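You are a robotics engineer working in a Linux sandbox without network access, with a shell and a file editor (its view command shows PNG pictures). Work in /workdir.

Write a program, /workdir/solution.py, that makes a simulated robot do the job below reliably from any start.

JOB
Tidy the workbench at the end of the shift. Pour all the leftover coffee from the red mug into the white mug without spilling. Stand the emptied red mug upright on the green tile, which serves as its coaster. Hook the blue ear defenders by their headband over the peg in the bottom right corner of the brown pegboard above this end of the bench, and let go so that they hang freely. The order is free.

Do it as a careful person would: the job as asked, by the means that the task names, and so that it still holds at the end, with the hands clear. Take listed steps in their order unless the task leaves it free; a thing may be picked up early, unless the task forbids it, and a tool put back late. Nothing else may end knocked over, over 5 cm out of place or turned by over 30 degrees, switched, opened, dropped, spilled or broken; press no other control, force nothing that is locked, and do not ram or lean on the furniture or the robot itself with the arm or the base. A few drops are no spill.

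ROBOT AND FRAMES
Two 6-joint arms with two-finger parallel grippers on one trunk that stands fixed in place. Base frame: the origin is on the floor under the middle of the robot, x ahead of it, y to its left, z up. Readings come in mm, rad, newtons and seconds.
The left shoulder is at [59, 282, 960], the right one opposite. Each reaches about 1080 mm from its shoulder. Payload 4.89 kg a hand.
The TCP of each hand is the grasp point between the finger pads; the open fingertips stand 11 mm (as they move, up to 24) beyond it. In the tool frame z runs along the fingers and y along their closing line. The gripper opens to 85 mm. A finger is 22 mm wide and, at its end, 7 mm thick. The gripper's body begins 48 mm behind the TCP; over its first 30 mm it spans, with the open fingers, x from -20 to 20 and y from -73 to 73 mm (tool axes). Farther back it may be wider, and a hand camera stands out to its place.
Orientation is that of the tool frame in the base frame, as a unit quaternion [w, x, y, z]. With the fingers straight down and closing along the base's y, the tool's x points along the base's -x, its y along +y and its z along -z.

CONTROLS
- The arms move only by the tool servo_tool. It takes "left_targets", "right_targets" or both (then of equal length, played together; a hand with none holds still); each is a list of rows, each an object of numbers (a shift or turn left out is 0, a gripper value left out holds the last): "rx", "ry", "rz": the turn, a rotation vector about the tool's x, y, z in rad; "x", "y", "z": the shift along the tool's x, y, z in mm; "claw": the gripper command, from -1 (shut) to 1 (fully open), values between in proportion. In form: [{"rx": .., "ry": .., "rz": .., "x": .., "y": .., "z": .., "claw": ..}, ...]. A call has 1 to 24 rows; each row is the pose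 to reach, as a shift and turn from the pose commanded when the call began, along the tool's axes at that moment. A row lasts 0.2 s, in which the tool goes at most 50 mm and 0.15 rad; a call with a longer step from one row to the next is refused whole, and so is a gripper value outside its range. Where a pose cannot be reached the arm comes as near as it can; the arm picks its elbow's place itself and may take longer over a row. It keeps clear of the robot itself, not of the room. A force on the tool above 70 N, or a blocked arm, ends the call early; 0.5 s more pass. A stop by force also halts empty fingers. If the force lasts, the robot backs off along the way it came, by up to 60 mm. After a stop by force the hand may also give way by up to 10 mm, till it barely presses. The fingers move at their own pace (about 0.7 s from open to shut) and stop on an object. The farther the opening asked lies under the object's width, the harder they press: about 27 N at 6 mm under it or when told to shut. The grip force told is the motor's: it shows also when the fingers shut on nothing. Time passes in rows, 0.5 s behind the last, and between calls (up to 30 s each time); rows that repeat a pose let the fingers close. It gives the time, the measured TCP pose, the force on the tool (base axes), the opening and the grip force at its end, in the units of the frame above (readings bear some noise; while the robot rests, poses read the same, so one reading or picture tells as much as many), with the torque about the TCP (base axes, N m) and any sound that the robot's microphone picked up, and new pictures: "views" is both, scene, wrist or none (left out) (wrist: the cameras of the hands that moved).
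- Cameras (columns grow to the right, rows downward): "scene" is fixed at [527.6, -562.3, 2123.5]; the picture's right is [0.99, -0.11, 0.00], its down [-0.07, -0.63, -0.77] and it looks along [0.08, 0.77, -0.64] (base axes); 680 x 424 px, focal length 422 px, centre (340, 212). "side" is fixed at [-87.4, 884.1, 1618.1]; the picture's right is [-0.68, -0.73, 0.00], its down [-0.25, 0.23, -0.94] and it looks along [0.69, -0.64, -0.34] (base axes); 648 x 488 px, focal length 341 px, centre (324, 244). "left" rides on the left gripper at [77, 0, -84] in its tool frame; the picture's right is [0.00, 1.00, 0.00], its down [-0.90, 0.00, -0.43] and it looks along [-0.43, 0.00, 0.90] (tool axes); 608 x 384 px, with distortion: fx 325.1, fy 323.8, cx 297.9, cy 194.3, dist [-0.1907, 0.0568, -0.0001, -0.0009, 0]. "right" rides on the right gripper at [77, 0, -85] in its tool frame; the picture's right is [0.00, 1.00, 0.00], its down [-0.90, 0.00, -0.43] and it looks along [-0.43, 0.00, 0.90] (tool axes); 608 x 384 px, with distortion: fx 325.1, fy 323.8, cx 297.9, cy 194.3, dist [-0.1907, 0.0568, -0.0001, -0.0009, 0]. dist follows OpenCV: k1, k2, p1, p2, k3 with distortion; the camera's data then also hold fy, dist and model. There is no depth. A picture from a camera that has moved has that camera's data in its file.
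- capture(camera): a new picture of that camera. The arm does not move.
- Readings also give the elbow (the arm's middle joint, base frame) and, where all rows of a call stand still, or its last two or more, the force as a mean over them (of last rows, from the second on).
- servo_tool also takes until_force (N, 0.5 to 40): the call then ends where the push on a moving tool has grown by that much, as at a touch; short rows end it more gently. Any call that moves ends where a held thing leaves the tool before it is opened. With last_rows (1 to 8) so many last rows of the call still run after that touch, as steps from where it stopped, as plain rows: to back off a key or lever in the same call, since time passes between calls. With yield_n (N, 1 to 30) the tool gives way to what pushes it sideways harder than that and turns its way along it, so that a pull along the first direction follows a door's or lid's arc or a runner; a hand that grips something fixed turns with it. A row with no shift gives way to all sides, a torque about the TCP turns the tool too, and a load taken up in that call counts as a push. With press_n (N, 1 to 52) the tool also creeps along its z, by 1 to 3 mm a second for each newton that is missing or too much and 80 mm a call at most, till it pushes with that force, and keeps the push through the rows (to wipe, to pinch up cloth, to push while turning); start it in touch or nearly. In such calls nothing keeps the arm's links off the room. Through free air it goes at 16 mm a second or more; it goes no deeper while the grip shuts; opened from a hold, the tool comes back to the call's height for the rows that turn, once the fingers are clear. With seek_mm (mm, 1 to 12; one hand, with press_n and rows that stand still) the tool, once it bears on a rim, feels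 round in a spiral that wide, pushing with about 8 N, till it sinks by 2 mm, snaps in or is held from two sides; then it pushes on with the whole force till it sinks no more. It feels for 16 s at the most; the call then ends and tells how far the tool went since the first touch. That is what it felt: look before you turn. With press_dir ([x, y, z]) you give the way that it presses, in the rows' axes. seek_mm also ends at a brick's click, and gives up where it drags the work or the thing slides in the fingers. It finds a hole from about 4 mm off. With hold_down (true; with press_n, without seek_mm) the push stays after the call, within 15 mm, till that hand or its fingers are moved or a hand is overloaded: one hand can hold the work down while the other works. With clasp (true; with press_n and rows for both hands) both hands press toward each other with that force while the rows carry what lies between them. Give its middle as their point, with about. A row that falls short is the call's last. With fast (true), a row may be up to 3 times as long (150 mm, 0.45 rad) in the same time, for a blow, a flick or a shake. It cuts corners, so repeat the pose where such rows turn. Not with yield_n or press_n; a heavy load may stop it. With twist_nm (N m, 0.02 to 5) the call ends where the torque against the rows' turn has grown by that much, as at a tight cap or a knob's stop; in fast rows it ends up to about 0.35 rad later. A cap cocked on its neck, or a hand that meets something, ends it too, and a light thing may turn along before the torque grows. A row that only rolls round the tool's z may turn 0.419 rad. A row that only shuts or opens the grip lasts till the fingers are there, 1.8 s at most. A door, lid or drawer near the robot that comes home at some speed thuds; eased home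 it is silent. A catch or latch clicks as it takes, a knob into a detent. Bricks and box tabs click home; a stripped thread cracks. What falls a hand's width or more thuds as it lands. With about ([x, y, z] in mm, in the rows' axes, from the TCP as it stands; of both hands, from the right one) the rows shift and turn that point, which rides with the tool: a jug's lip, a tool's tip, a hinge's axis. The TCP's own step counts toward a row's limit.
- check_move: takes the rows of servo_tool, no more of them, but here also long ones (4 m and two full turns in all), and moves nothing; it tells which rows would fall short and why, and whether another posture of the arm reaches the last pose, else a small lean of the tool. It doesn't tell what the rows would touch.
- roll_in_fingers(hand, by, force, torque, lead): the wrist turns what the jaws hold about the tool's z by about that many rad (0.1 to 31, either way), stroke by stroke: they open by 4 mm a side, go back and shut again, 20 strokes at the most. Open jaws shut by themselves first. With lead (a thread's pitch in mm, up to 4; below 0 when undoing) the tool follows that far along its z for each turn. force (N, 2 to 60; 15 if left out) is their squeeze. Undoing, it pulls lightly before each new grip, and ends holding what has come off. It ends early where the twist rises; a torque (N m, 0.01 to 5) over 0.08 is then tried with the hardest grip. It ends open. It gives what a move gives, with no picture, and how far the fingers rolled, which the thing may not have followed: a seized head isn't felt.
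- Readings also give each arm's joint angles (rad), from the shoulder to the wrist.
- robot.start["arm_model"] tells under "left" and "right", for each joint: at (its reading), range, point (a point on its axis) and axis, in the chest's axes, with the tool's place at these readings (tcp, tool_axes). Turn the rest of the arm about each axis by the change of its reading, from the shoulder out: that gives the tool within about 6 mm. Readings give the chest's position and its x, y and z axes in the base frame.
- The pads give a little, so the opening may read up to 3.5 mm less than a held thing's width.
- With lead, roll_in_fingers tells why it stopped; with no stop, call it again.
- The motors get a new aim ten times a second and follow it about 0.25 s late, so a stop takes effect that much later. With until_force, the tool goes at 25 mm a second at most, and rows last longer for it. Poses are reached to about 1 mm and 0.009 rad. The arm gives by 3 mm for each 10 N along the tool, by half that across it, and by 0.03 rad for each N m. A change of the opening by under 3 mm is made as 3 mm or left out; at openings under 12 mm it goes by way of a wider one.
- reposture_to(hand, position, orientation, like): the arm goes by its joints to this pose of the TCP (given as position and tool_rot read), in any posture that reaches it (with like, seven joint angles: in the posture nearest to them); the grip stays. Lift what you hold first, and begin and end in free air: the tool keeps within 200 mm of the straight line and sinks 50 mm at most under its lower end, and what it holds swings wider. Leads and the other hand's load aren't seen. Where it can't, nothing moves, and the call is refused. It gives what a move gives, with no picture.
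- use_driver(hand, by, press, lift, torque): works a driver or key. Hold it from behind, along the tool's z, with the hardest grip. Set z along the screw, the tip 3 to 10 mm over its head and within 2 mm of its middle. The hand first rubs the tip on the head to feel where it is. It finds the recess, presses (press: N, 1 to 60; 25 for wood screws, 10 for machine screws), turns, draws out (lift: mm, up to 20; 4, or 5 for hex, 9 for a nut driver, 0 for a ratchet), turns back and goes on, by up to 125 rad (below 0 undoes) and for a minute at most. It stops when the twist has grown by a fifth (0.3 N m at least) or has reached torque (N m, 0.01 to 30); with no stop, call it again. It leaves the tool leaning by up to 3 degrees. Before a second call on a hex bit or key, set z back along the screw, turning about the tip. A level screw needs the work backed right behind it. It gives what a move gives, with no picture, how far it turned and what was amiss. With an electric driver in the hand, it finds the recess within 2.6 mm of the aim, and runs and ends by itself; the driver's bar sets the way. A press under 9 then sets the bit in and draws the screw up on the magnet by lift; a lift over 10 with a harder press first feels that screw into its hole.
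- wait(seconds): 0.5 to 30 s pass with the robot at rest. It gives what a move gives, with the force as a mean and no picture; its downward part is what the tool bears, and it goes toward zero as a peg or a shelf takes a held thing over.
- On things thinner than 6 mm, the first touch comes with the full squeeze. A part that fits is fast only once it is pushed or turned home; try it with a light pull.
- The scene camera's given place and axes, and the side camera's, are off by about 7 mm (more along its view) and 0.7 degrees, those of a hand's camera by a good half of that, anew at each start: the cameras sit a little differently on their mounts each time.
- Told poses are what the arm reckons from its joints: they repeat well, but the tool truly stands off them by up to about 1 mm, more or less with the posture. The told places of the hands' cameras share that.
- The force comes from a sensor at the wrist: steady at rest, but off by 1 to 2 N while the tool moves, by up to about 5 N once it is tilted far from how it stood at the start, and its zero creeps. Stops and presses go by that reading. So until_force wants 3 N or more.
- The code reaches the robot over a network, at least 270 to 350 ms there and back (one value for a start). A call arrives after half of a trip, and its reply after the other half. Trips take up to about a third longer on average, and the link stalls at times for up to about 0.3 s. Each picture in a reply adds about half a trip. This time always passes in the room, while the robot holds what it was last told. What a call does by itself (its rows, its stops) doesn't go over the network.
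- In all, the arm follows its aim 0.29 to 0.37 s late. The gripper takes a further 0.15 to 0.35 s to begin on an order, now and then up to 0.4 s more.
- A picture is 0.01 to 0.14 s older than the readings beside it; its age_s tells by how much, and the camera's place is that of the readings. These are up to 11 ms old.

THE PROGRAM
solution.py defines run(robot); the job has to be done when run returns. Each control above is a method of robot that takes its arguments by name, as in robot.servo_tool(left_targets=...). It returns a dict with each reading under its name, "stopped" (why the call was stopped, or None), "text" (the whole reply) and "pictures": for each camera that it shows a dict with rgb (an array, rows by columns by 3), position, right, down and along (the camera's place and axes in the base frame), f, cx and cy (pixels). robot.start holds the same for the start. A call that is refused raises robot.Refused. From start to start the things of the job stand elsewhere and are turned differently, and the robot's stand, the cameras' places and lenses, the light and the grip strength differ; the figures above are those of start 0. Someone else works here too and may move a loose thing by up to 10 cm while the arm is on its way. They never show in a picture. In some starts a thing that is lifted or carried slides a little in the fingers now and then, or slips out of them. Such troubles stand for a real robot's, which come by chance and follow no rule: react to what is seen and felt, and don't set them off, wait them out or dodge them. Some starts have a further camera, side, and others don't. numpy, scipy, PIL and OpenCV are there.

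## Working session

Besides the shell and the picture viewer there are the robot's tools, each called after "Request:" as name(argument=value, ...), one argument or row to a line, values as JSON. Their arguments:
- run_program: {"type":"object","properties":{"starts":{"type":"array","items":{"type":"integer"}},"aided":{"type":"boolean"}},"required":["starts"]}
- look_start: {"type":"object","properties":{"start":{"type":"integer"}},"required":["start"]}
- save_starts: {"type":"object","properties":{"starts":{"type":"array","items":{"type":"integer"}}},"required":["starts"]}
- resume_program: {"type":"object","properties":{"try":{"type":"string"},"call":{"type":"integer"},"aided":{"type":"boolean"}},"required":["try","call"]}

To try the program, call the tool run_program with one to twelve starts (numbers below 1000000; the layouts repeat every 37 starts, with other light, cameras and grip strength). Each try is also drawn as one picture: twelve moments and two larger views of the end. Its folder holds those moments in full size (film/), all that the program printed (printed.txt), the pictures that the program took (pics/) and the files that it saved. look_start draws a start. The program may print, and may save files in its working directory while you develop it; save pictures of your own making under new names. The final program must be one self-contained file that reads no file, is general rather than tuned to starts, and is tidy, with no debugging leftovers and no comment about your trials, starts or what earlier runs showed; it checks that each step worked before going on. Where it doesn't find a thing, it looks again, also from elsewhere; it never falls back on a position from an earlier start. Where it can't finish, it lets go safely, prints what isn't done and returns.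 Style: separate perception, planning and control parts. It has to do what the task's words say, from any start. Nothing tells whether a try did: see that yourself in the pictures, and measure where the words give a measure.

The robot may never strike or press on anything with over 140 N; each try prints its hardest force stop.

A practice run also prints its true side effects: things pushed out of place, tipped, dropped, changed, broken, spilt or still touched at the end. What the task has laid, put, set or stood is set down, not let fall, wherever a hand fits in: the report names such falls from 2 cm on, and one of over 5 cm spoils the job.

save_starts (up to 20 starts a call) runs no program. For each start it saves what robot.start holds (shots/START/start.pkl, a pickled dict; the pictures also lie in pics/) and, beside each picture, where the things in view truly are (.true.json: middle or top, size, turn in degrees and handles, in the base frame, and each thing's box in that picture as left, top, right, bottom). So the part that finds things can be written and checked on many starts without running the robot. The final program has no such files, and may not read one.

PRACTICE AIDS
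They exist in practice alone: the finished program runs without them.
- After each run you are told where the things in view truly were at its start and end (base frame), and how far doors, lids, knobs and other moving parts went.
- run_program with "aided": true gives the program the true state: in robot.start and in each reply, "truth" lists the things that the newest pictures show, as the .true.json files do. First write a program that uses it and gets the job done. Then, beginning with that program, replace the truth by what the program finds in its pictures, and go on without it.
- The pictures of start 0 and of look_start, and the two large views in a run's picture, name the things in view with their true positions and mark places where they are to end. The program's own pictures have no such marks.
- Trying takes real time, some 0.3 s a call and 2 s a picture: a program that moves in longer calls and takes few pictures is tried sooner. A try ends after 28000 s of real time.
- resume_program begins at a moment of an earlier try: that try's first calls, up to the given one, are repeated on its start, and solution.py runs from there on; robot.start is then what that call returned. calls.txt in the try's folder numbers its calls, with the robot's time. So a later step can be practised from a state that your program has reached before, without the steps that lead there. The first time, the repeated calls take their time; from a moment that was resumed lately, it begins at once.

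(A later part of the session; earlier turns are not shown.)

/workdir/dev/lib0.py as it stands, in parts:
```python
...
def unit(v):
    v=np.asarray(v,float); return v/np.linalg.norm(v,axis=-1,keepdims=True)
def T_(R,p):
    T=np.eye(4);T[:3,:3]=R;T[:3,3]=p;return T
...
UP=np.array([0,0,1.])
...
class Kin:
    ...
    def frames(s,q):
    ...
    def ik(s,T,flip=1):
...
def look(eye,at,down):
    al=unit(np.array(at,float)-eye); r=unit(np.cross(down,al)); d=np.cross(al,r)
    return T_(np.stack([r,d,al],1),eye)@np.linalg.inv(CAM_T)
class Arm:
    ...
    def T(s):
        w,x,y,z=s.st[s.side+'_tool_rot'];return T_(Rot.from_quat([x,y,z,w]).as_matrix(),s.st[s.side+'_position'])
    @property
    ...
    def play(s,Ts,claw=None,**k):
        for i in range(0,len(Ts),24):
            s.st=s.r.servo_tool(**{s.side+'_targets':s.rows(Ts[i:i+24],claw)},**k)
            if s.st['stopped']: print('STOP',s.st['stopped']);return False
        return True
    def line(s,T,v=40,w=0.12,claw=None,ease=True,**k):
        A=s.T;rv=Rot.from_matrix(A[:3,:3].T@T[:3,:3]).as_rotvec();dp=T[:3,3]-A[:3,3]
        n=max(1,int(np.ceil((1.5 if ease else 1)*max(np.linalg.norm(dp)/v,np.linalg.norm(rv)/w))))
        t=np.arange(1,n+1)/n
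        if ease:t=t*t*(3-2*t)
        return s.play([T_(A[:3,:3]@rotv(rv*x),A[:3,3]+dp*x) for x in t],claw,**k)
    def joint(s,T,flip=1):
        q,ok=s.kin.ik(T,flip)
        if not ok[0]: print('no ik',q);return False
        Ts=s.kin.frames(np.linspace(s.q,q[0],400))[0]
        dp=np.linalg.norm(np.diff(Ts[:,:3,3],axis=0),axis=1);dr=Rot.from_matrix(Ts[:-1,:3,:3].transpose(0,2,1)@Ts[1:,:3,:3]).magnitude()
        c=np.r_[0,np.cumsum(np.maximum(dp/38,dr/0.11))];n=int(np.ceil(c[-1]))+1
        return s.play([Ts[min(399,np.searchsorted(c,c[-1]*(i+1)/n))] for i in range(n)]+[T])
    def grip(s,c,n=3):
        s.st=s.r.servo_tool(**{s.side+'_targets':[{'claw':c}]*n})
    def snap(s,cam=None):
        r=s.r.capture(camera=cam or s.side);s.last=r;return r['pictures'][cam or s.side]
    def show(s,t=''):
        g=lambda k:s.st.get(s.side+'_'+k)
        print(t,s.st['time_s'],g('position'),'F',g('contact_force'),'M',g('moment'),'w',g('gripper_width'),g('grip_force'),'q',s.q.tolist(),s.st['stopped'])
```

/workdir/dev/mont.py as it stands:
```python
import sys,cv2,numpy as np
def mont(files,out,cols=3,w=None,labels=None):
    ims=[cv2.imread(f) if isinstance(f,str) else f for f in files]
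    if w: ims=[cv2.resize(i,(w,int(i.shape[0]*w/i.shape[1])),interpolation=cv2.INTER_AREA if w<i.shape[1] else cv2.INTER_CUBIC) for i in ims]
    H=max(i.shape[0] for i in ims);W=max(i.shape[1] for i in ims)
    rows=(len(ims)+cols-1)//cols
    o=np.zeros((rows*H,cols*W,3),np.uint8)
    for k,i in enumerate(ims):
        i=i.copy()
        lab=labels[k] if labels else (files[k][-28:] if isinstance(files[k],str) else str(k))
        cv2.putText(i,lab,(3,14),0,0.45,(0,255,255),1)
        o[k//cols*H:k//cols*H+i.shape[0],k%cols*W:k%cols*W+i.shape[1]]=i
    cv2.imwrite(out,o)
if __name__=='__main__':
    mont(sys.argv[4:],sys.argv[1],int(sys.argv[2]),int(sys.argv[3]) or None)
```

View /tmp/a.png

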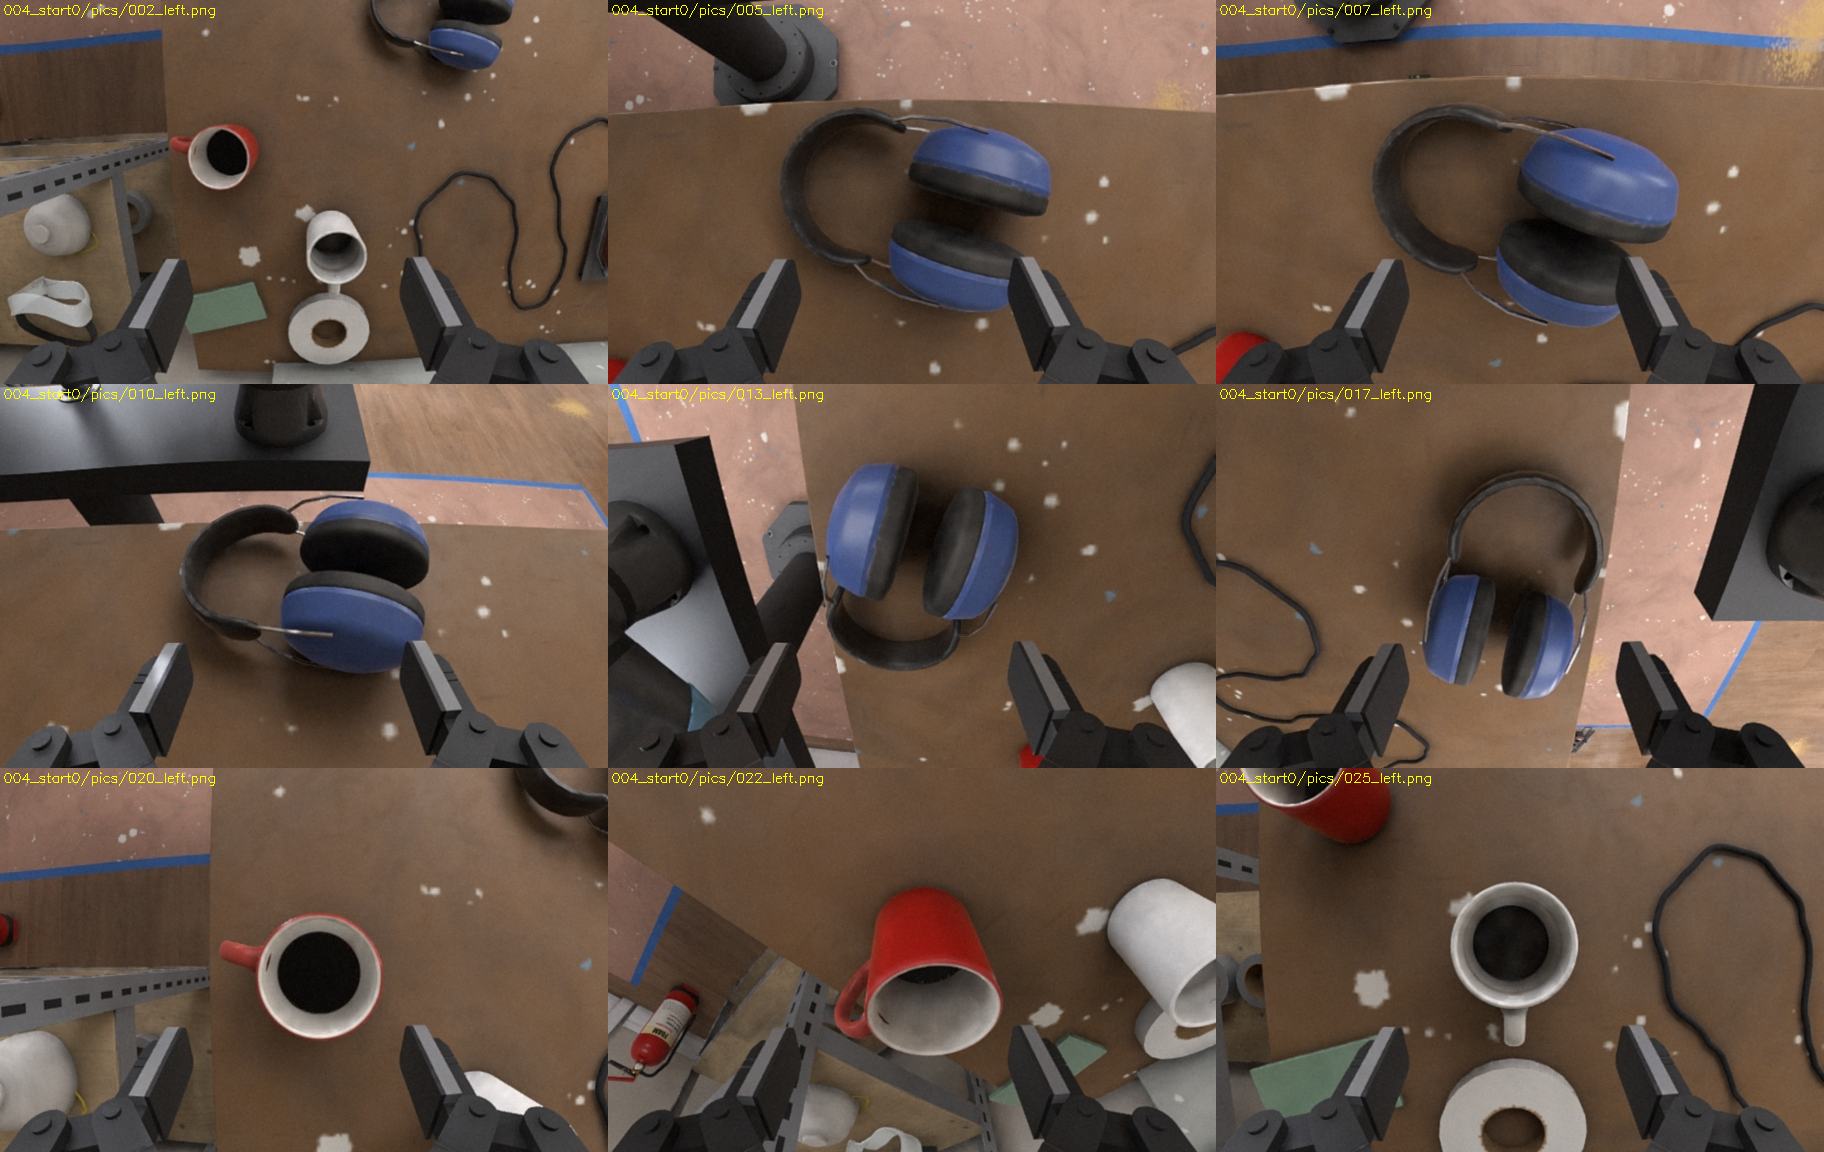

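View /tmp/b.png

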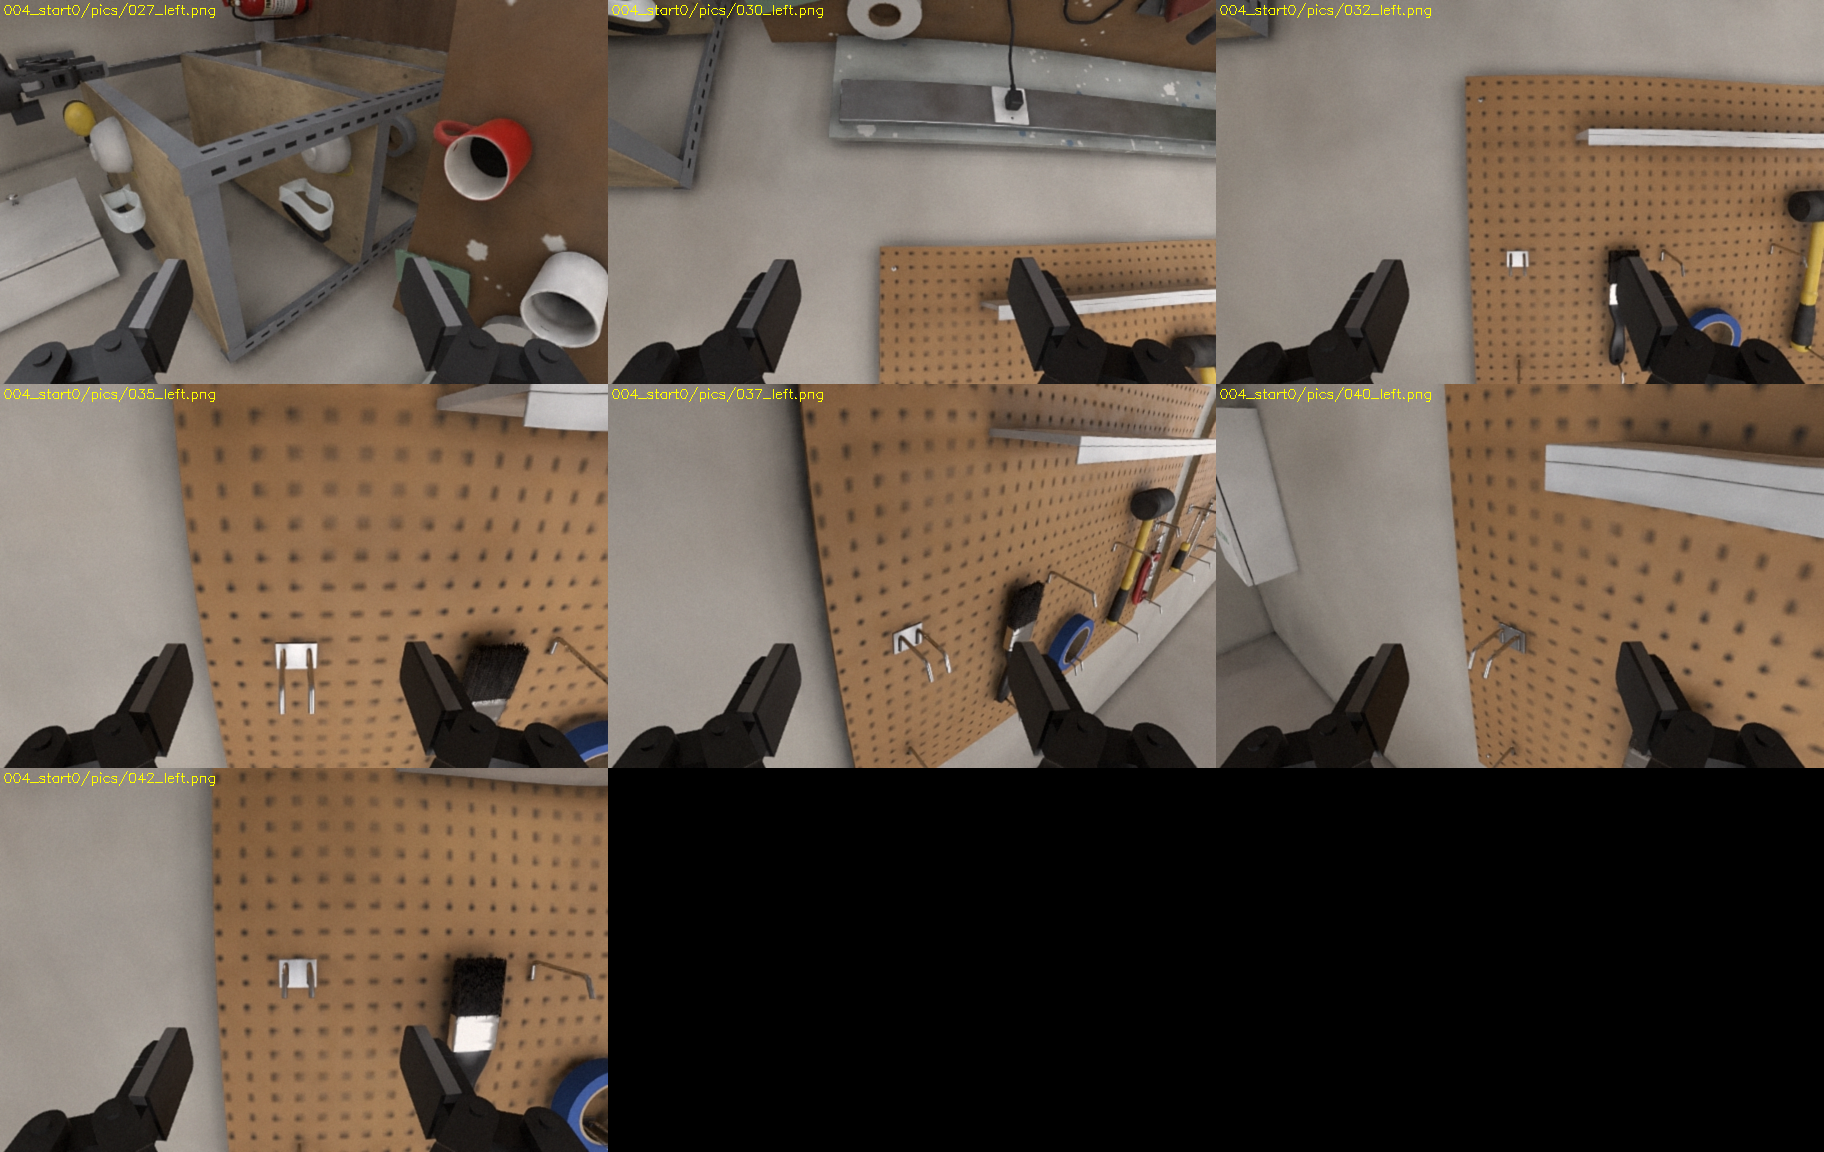

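```bash
cd /workdir; cat > dev/geo.py <<'E'
import sys;sys.path.insert(0,'/workdir/dev')
from lib0 import *
import json
from mont import mont
def load(path):
    p=json.load(open(path+'.json'));p={k:(np.array(v) if isinstance(v,list) else v) for k,v in p.items()}
    p['rgb']=cv2.imread(path+'.png')[:,:,::-1].copy();return p
def KD(p): return np.array([[p['f'],0,p['cx']],[0,p.get('fy',p['f']),p['cy']],[0,0,1.]]),np.array(p.get('dist',np.zeros(5)),float)
def Rc(p): return np.stack([p['right'],p['down'],p['along']],1)
def ray(p,uv):
    K,D=KD(p);n=cv2.undistortPointsIter(np.array(uv,float).reshape(-1,1,2),K,D,None,None,(3,30,1e-9)).reshape(-1,2)
    return unit(np.c_[n,np.ones(len(n))]@Rc(p).T)
def proj(p,X):
    K,D=KD(p);c=(np.array(X,float).reshape(-1,3)-p['position'])@Rc(p)
    return cv2.projectPoints(c,np.zeros(3),np.zeros(3),K,D)[0].reshape(-1,2)
def onplane(p,uv,val,ax=2):
    d=ray(p,uv);return p['position']+d*((val-p['position'][ax])/d[:,ax])[:,None]
def tri(obs):
    A=0;b=0
    for p,uv in obs:
        d=ray(p,uv)[0];M=np.eye(3)-np.outer(d,d);A=A+M;b=b+M@p['position']
    X=np.linalg.solve(A,b);return X.round(1),[float(np.linalg.norm(proj(p,X)[0]-uv).round(1)) for p,uv in obs]
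def crop(p,c,r=40,s=6):
    im=p['rgb'][:,:,::-1];M=np.array([[s,0,-s*(c[0]-r)],[0,s,-s*(c[1]-r)]],float)
    o=cv2.warpAffine(np.ascontiguousarray(im),M,(2*r*s,2*r*s),flags=cv2.INTER_CUBIC)
    st=10 if r<=60 else 20
    for k in range(0,700,st):
        x=int(s*(k-c[0]+r));y=int(s*(k-c[1]+r))
        cv2.line(o,(x,o.shape[0]-8),(x,o.shape[0]),(0,255,0));cv2.putText(o,str(k),(x-10,o.shape[0]-12),0,0.35,(0,255,0))
        cv2.line(o,(0,y),(8,y),(0,255,0));cv2.putText(o,str(k),(10,y+4),0,0.35,(0,255,0))
    return o
def ortho(p,o,ex,ey,w,h,s=2):
    j,i=np.meshgrid(np.arange(w*s)/s,np.arange(h*s)/s);X=np.array(o)+j[...,None]*np.array(ex)+i[...,None]*np.array(ey)
    m=proj(p,X).reshape(h*s,w*s,2).astype(np.float32);return cv2.remap(np.ascontiguousarray(p['rgb'][:,:,::-1]),m[...,0],m[...,1],cv2.INTER_CUBIC)
E
python3 - <<'E'
import sys;sys.path.insert(0,'dev')
from geo import *
L=lambda n:load(f'runs/004_start0/pics/{n:03d}_left')
mont([crop(L(35),(296,294),45,5),crop(L(37),(314,268),45,5),crop(L(40),(282,266),45,5),crop(L(42),(298,210),45,5)],'/tmp/a.png',4)
for n in (2,5,42):
    p=L(n);print(p['position'],p['along'])
E
```

```text
[ 560.6  250.  1340.4] [ 2.413e-01 -1.000e-04 -9.704e-01]
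[ 400.1  439.1 1120.6] [ 0.0505  0.0195 -0.9985]
[ 719.6  379.3 1560.2] [0.9913 0.0088 0.1308]
```

View /tmp/a.png

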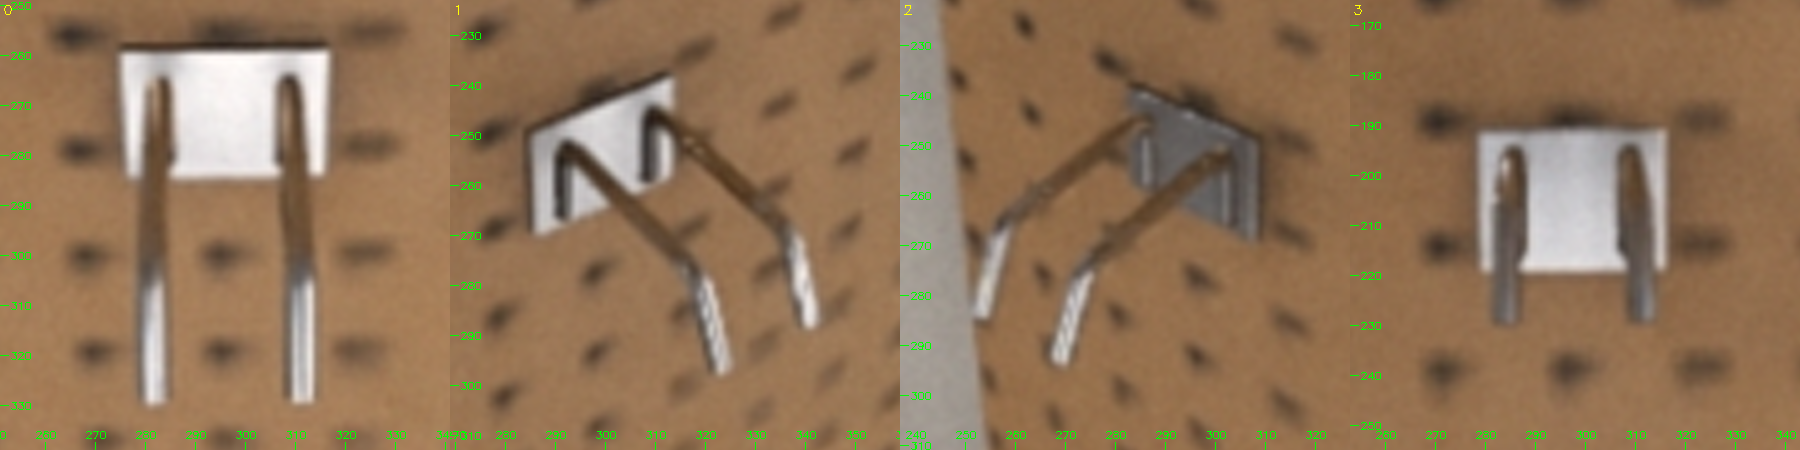

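```bash
cd /workdir; python3 - <<'E'
import sys;sys.path.insert(0,'dev')
from geo import *
L=lambda n:load(f'runs/004_start0/pics/{n:03d}_left')
a,b,c,d=L(35),L(37),L(40),L(42)
def t(n,*uv): print(n,tri([(p,u) for p,u in zip((a,b,c,d),uv) if u]))
t('tipR',(281.8,329.5),(323.5,297.5),(253,284.5),(284,230))
t('tipL',(311.4,329.5),(341,288.3),(268.7,293.5),(311.5,230))
t('bendR',(281.5,303),(318.5,277),(257,265))
t('bendL',(311,303),(336.5,268),(274,274))
t('rootR',(282.5,266),(292.5,253),(285.5,245.5),(285.5,196))
t('rootL',(309,266),(310,246),(301,252),(309,196))
t('plate lowR',(275,259),(284.5,249.5),(282,238),(279,191))
t('plate lowL',(317,259),(313.5,238.5),(308.5,249),(316,191))
t('plate upR',(276.5,284.5),(286,270),(283,258),(279.3,219.3))
t('plate upL',(316,284),(314,257.5),(308.3,269.5),(316,219))
e,f,g,h=L(30),L(32),L(27),L(2)
print('board corner',tri([(e,(272,248)),(f,(250,76))]),onplane(e,(272,248),1062,0),onplane(f,(250,76),1062,0))
print('ledge front low',tri([(e,(390,307)),(f,(372,129)),(a,(527,8)),(b,(473,52)),(c,(329,61))]))
print('ledge front top',tri([(e,(391,321)),(f,(372,144)),(a,(525,43)),(b,(470,80)),(c,(329,105))]))
print('ledge back top',tri([(f,(360,139)),(a,(438,26)),(b,(383,53))]))
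print('bench end',onplane(h,[(162,10),(168,150),(198,366)],860),onplane(L(20),[(213,10),(208,370)],860))
print('bench front',onplane(L(5),[(10,113),(300,100),(600,110)],860))
print('splash', onplane(e,[(229,38),(160,40)],860),onplane(e,[(221,137),(232,82),(232,120)],1040,0))
print('rack top front',onplane(g,[(183,190),(79,78),(228,359)],1196))
r=load('shots/0/pics/000_right');s=load('shots/0/pics/000_side');sc=load('shots/0/pics/000_scene')
print('rack',onplane(r,[(150,320),(400,322),(150,365),(300,365),(590,370)],1196))
print('cab',tri([(g,(119,274)),(c,(81,184))]))
mont([crop(s,(420,170),100,4),crop(g,(120,190),120,4)],'/tmp/a.png',2)
p=L(5)
mont([ortho(L(n),[330,320,z],[0,1,0],[1,0,0],250,180,3) for n,z in((5,901),(5,925),(13,901),(17,901))],'/tmp/b.png',2)
E
```

```text
tipR (array([ 970.7,  371.3, 1621.9]), [0.4, 0.6, 0.4, 1.0])
tipL (array([ 970.7,  392.8, 1621.8]), [0.2, 0.4, 0.2, 0.7])
bendR (array([ 978.6,  371.2, 1602.2]), [0.5, 0.1, 0.3])
bendL (array([ 979.3,  393. , 1602.7]), [1.0, 0.5, 0.3])
rootR (array([1022.8,  370.8, 1601.9]), [0.4, 0.5, 0.5, 0.6])
rootL (array([1022.5,  392.6, 1601.6]), [0.1, 0.5, 0.5, 0.3])
plate lowR (array([1026.2,  364.1, 1597.1]), [0.3, 0.0, 0.3, 0.4])
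plate lowL (array([1026.3,  399.5, 1597.1]), [0.0, 0.5, 0.7, 0.5])
plate upR (array([1026.1,  364.6, 1624.3]), [0.3, 0.5, 0.4, 0.8])
plate upL (array([1025.9,  400. , 1623.7]), [0.7, 1.1, 0.6, 1.2])
board corner (array([1024.9,  302.8, 1306.4]), [0.5, 0.5]) [[1062.          303.74112516 1302.92173204]] [[1062.          296.65945424 1296.79919149]]
ledge front low (array([ 933.5,  478.5, 1406.5]), [3.6, 2.1, 23.5, 1.5, 5.6])
ledge front top (array([ 931.9,  478.8, 1425.9]), [2.9, 1.5, 7.9, 1.3, 4.7])
ledge back top (array([1027.1,  479. , 1412.8]), [1.8, 2.9, 1.4])
bench end [[ 403.1899883    52.27962874  860.        ]
 [ 610.57503529   52.19377964  860.        ]
 [1020.09041068   59.57717844  860.        ]] [[420.44449644  50.39754085 860.        ]
 [773.78016394  46.41380244 860.        ]]
bench front [[340.07567195 183.78155227 860.        ]
 [337.05154526 445.61808631 860.        ]
 [331.68495412 732.62222672 860.        ]]
splash [[1025.55227565  196.99876754  860.        ]
 [1033.91098893   41.89968228  860.        ]] [[1040.          198.33077879 1091.18819339]
 [1040.          210.72282273  964.42218895]
 [1040.          217.34951098 1053.48084404]]
rack top front [[ 650.84746673  -79.94056677 1196.        ]
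 [ 631.72373547 -888.56788996 1196.        ]
 [1010.71460192  -65.70728377 1196.        ]]
rack [[ 566.27277923 -361.3299293  1196.        ]
 [ 565.73057011 -228.96147378 1196.        ]
 [ 606.87988015 -372.02681304 1196.        ]
 [ 600.46409324 -281.11663146 1196.        ]
 [ 625.60898509  -81.15085329 1196.        ]]
cab (array([ 840.6,  -36.9, 1441.8]), [162.8, 139.4])
```

View /tmp/a.png

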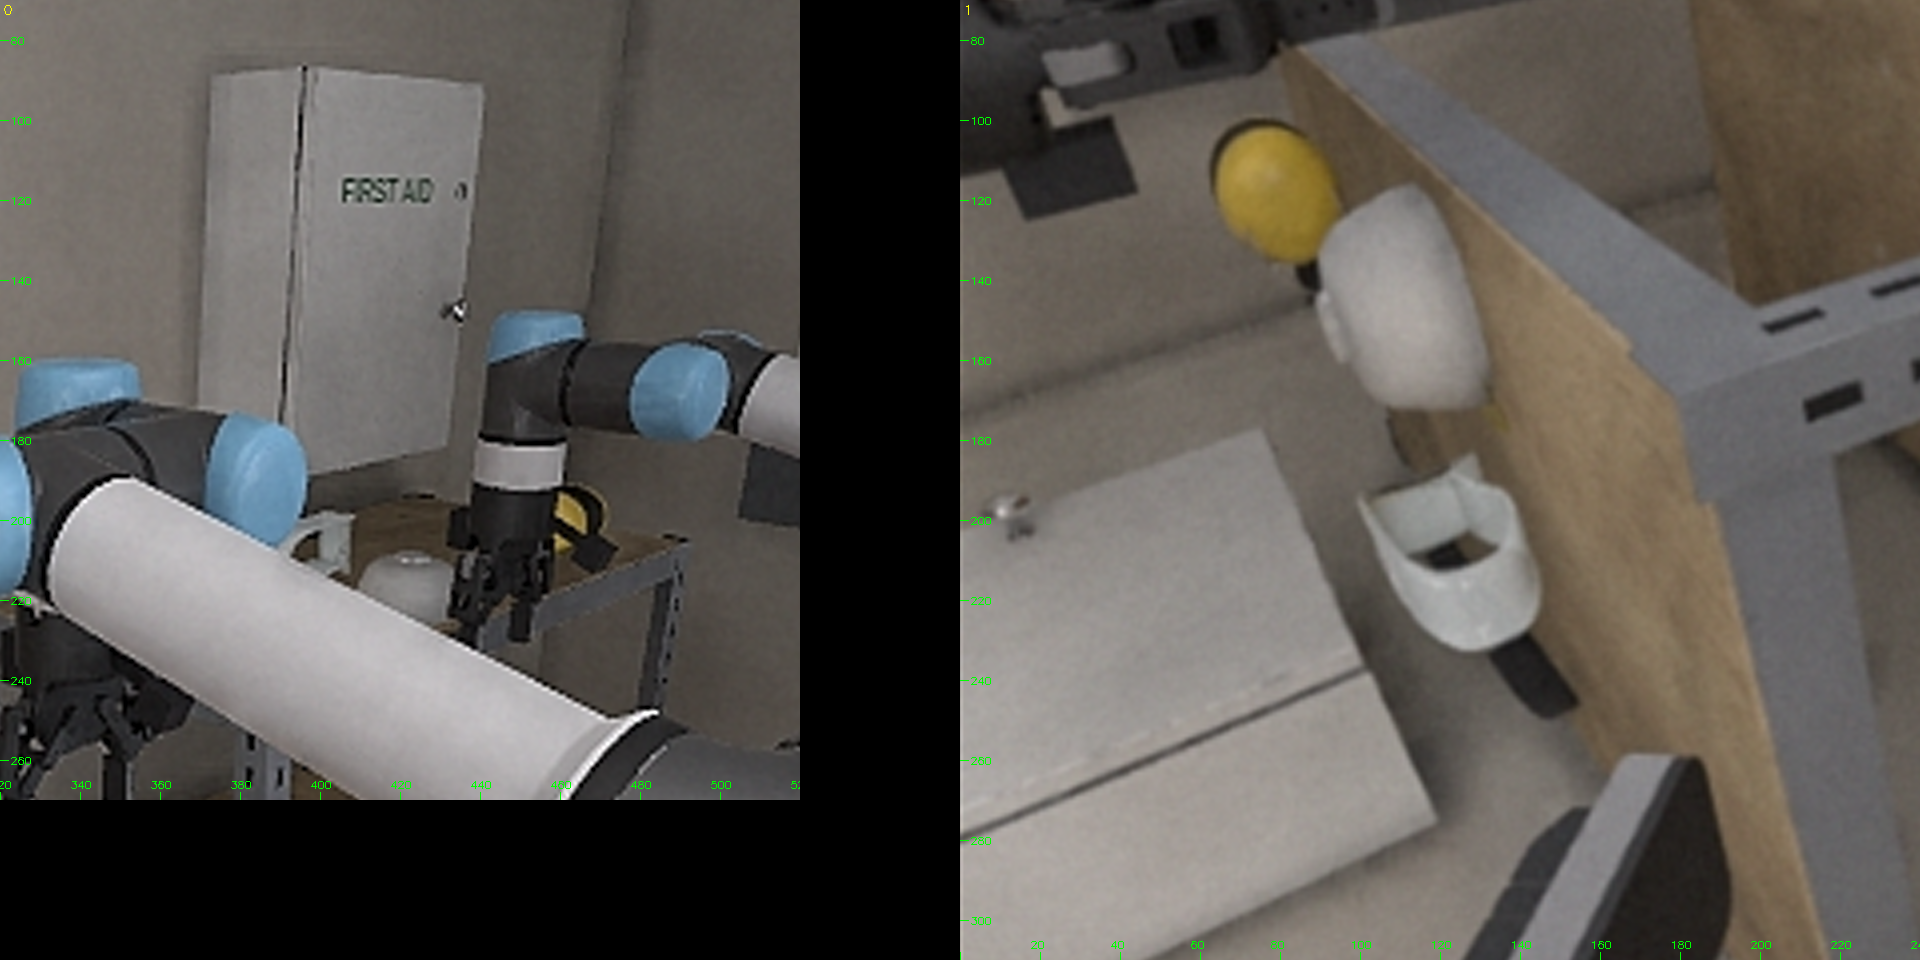

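View /tmp/b.png

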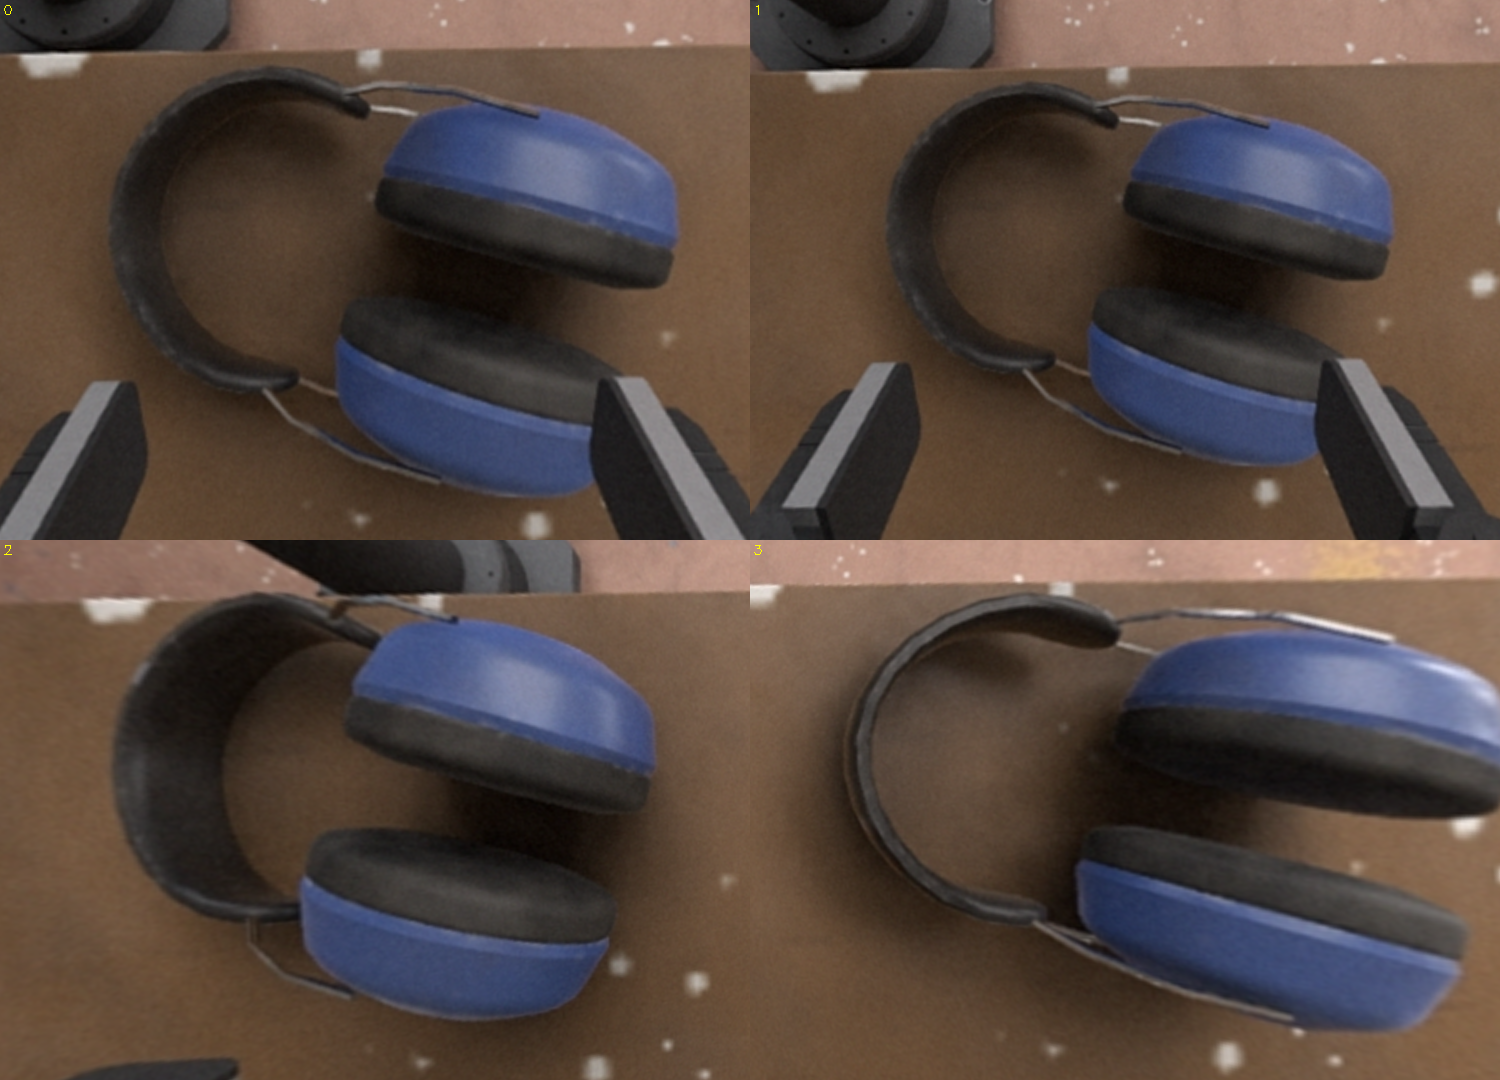

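```bash
cd /workdir; python3 - <<'E'
import sys;sys.path.insert(0,'dev')
from geo import *
L=lambda n:load(f'runs/004_start0/pics/{n:03d}_left')
yaw=np.radians(164);ex=np.array([np.cos(yaw),np.sin(yaw),0]);ey=np.array([-np.sin(yaw),np.cos(yaw),0]);c=np.array([412,444,0.])
ims=[];lab=[]
for z in (895,915,938):
  for n in (5,7,13,17):
    o=ortho(L(n),c+[0,0,z]-ey*110-ex*80,ey,ex,220,160,2)
    o=np.clip(o*1.5,0,255).astype(np.uint8)
    for k in range(-100,101,20):
        for m in range(-80,81,20): cv2.circle(o,(2*(k+110),2*(m+80)),1,(0,255,0) if k and m else (0,0,255),-1)
    ims.append(o);lab.append(f'z{z} v{n}')
mont(ims,'/tmp/a.png',4,labels=lab)
mont([crop(L(20),(305,208),95,4),crop(L(22),(318,200),95,4),crop(L(25),(298,190),95,4),crop(L(27),(482,160),63,6)],'/tmp/b.png',2)
E
```

```text
(no output)
```

View /tmp/a.png

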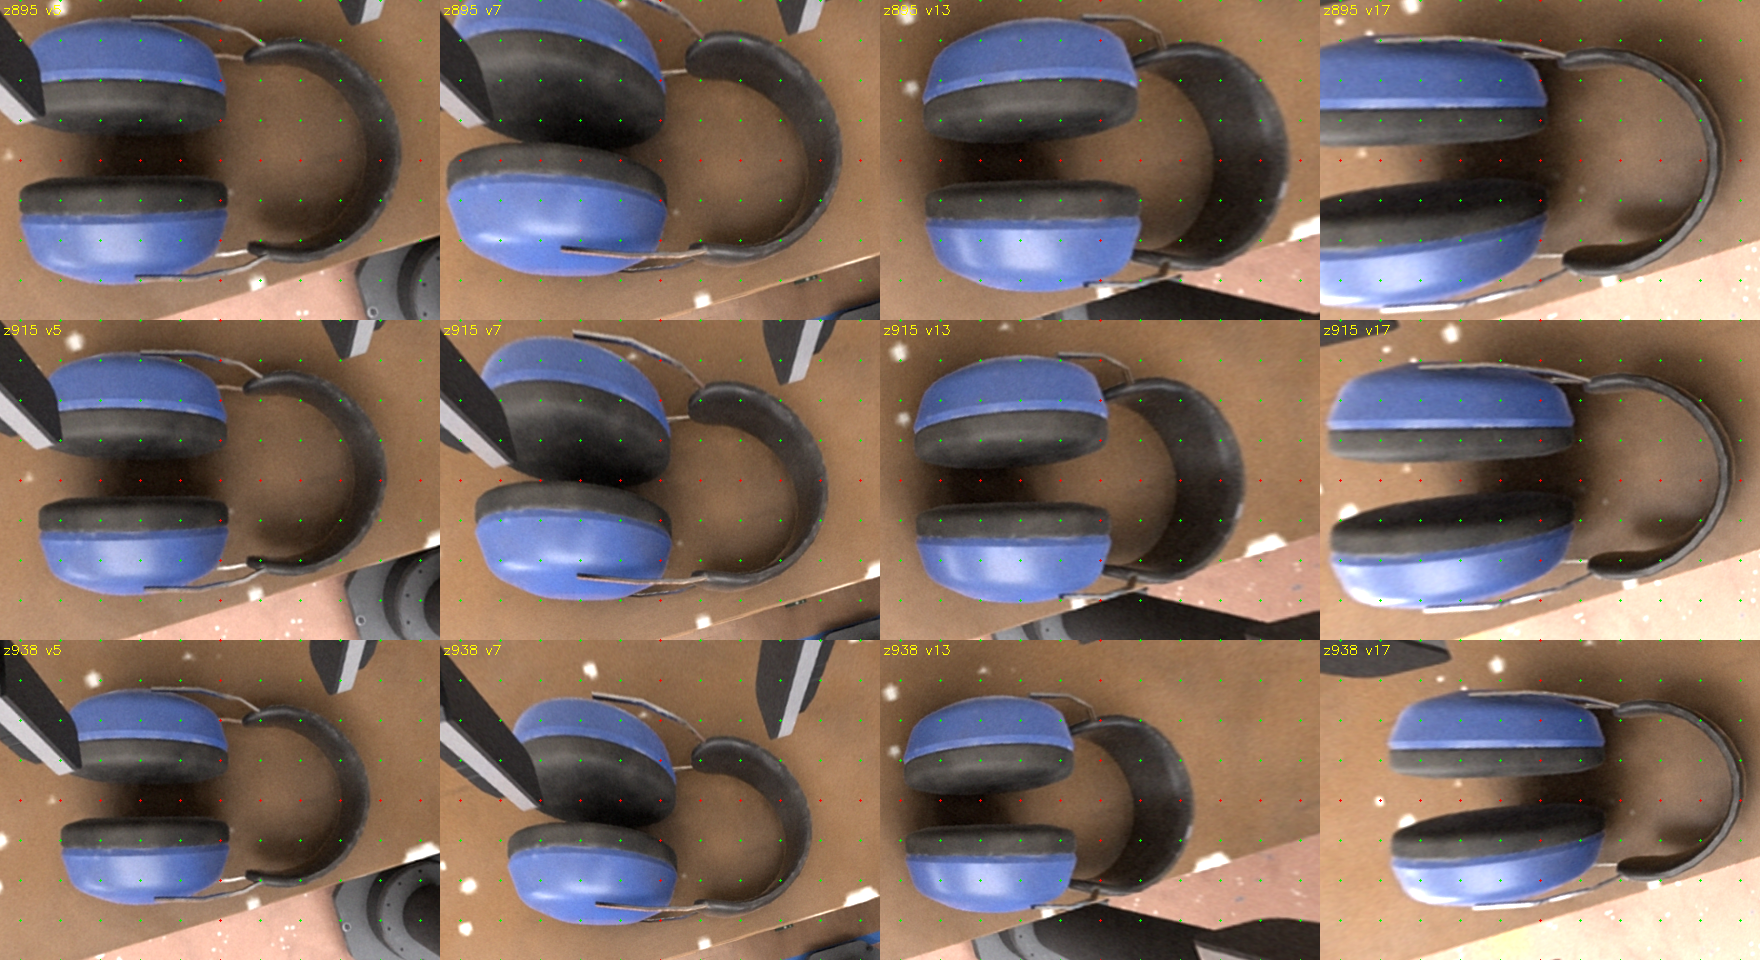

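View /tmp/b.png

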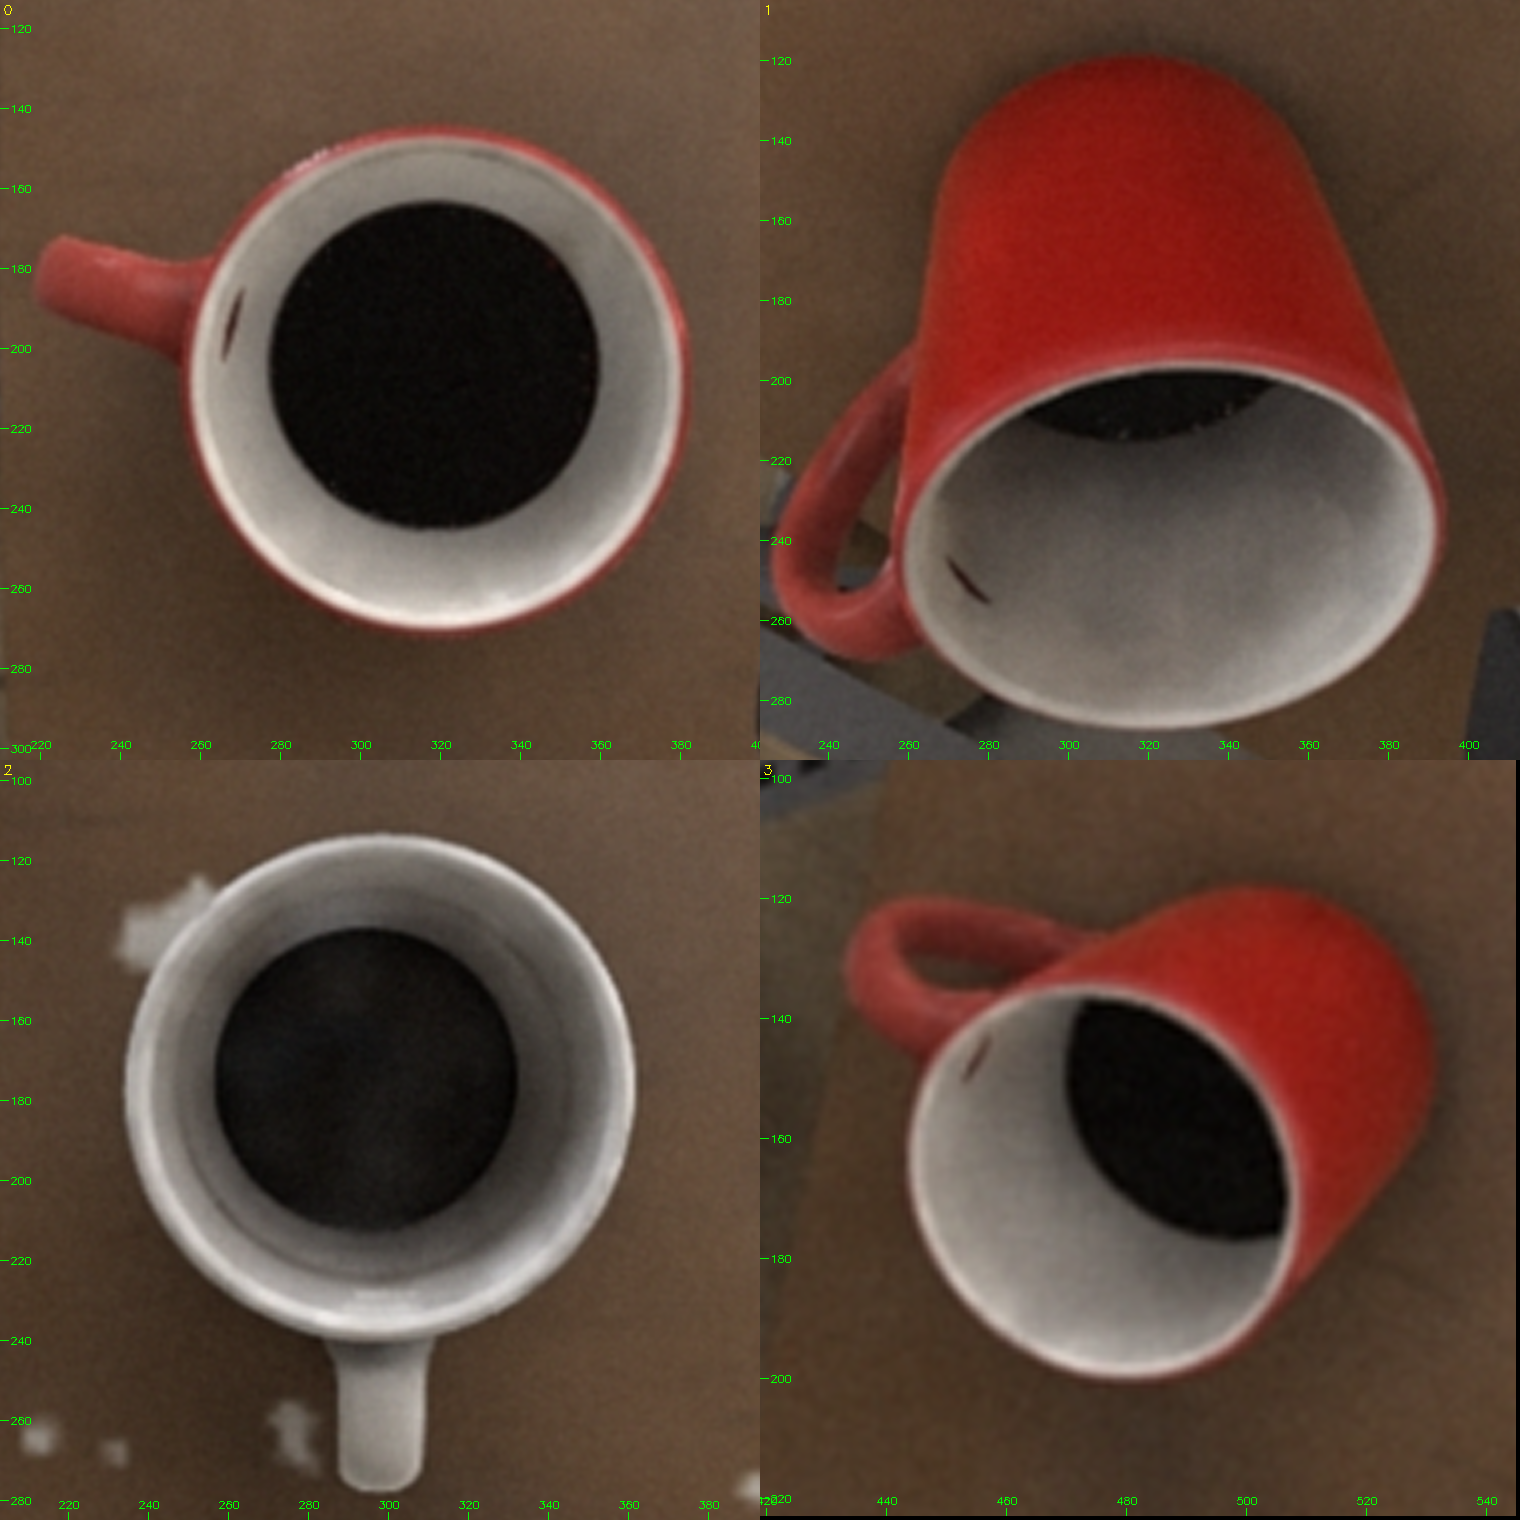

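```bash
cd /workdir; cat > dev/e2.py <<'E'
def run(robot):
    a=Arm(robot,'left');b=Arm(robot,'right')
    th={t['name']:t for t in robot.start['truth']}
    e=th['ear defenders'];yaw=np.radians(e['yaw']);al=np.radians(9.5);g=np.radians(20)
    ex=np.array([np.cos(yaw),np.sin(yaw),0]);h=np.array([-np.sin(yaw),np.cos(yaw),0])
    ey=h*np.cos(al)-UP*np.sin(al);E=T_(np.stack([ex,ey,np.cross(ex,ey)],1),np.array(e['centre'])-46*h)
    z=np.array([0,np.sin(g),-np.cos(g)]);x=np.array([0,-np.cos(g),-np.sin(g)])
    G=T_(np.stack([x,np.cross(z,x),z],1),[-35,0,22])
    up=lambda T,d:T_(T[:3,:3],T[:3,3]+np.array(d,float))
    back=lambda T,d:T@T_(np.eye(3),[0,0,-d])
    def ed():
        for t in a.last.get('truth',[]):
            if t['name']=='ear defenders':print('   ',t)
    a.grip(0.41,1)
    a.joint(back(E@G,90));a.show('pre');a.snap()
    a.line(E@G,v=10,until_force=6);a.show('down');a.snap()
    a.grip(-1,1);a.show('shut');a.snap()
    a.line(up(a.T,[0,0,40]),v=10);a.st=robot.wait(seconds=1);a.show('lift');a.snap();ed()
    a.line(up(a.T,[0,0,200]),v=30)
    def H(tilt,x,z):
        t=np.radians(tilt);ey=np.array([np.sin(t),0,np.cos(t)]);ez=np.array([-np.cos(t),0,np.sin(t)])
        return T_(np.stack([np.cross(ey,ez),ey,ez],1),np.array([x,382,z])-137*ey)@G
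    a.joint(H(15,900,1640));a.st=robot.wait(seconds=1);a.show('front');a.snap();a.snap('side');ed()
    b.st=a.st
    b.line(up(b.T,[0,0,150]))
    T=look(np.array([780,60,1560.]),[980,382,1560],UP);print(b.kin.ik(T))
    b.joint(T);b.show('R');b.snap();a.st=b.st
    a.line(H(15,985,1640),v=20);
    for x in (990,995,1000,1004,1008,1012,1016):
        a.play([H(15,x,1640)]*4);a.show(f'x{x}')
    b.snap();a.snap('side');ed()
    a.play([H(15,1006,1640)]*2)
    a.line(H(15,1006,1590),v=3,until_force=4,ease=False);a.show('seat')
    a.st=robot.wait(seconds=1);a.show('seat');b.snap();a.snap('side');ed()
    a.grip(0.45,1);a.show('open');b.snap()
    a.line(back(a.T,100),v=15);a.show('back');b.snap();a.snap()
    a.st=robot.wait(seconds=3);a.snap('side');ed()
E
cat dev/lib0.py dev/e2.py > solution.py; python3 - <<'E'
import sys;sys.path.insert(0,'dev')
from lib0 import *
T=look(np.array([780,60,1560.]),[980,382,1560],UP);print(Kin('right').ik(T))
E
```

```text
(array([[ 0.35325988,  0.82343352,  0.        ,  1.85056604,  0.98284961,
        -0.32346942]]), array([False]))
```

```bash
cd /workdir; sed -i 's/\[780,60,1560.\]/[720,0,1500.]/' dev/e2.py; cat dev/lib0.py dev/e2.py > solution.py; python3 - <<'E'
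import sys;sys.path.insert(0,'dev')
from lib0 import *
T=look(np.array([720,0,1500.]),[980,382,1560],UP);k=Kin('right');q,ok=k.ik(T);print(q,ok,T[:3,3],k.frames(q)[1:4])
E
```

```text
[[ 0.29003712  0.82389674  0.          1.99594715  0.92727031 -0.24761019]] [False] [ 778.38317204   85.77835277 1547.10073692] (array([[ 358.83889132, -330.81057305, 1248.73095288]]), array([[ 634.47382168, -248.54644278, 1515.04279648]]), array([[ 633.35610457, -109.03933938, 1607.19765967]]))
```

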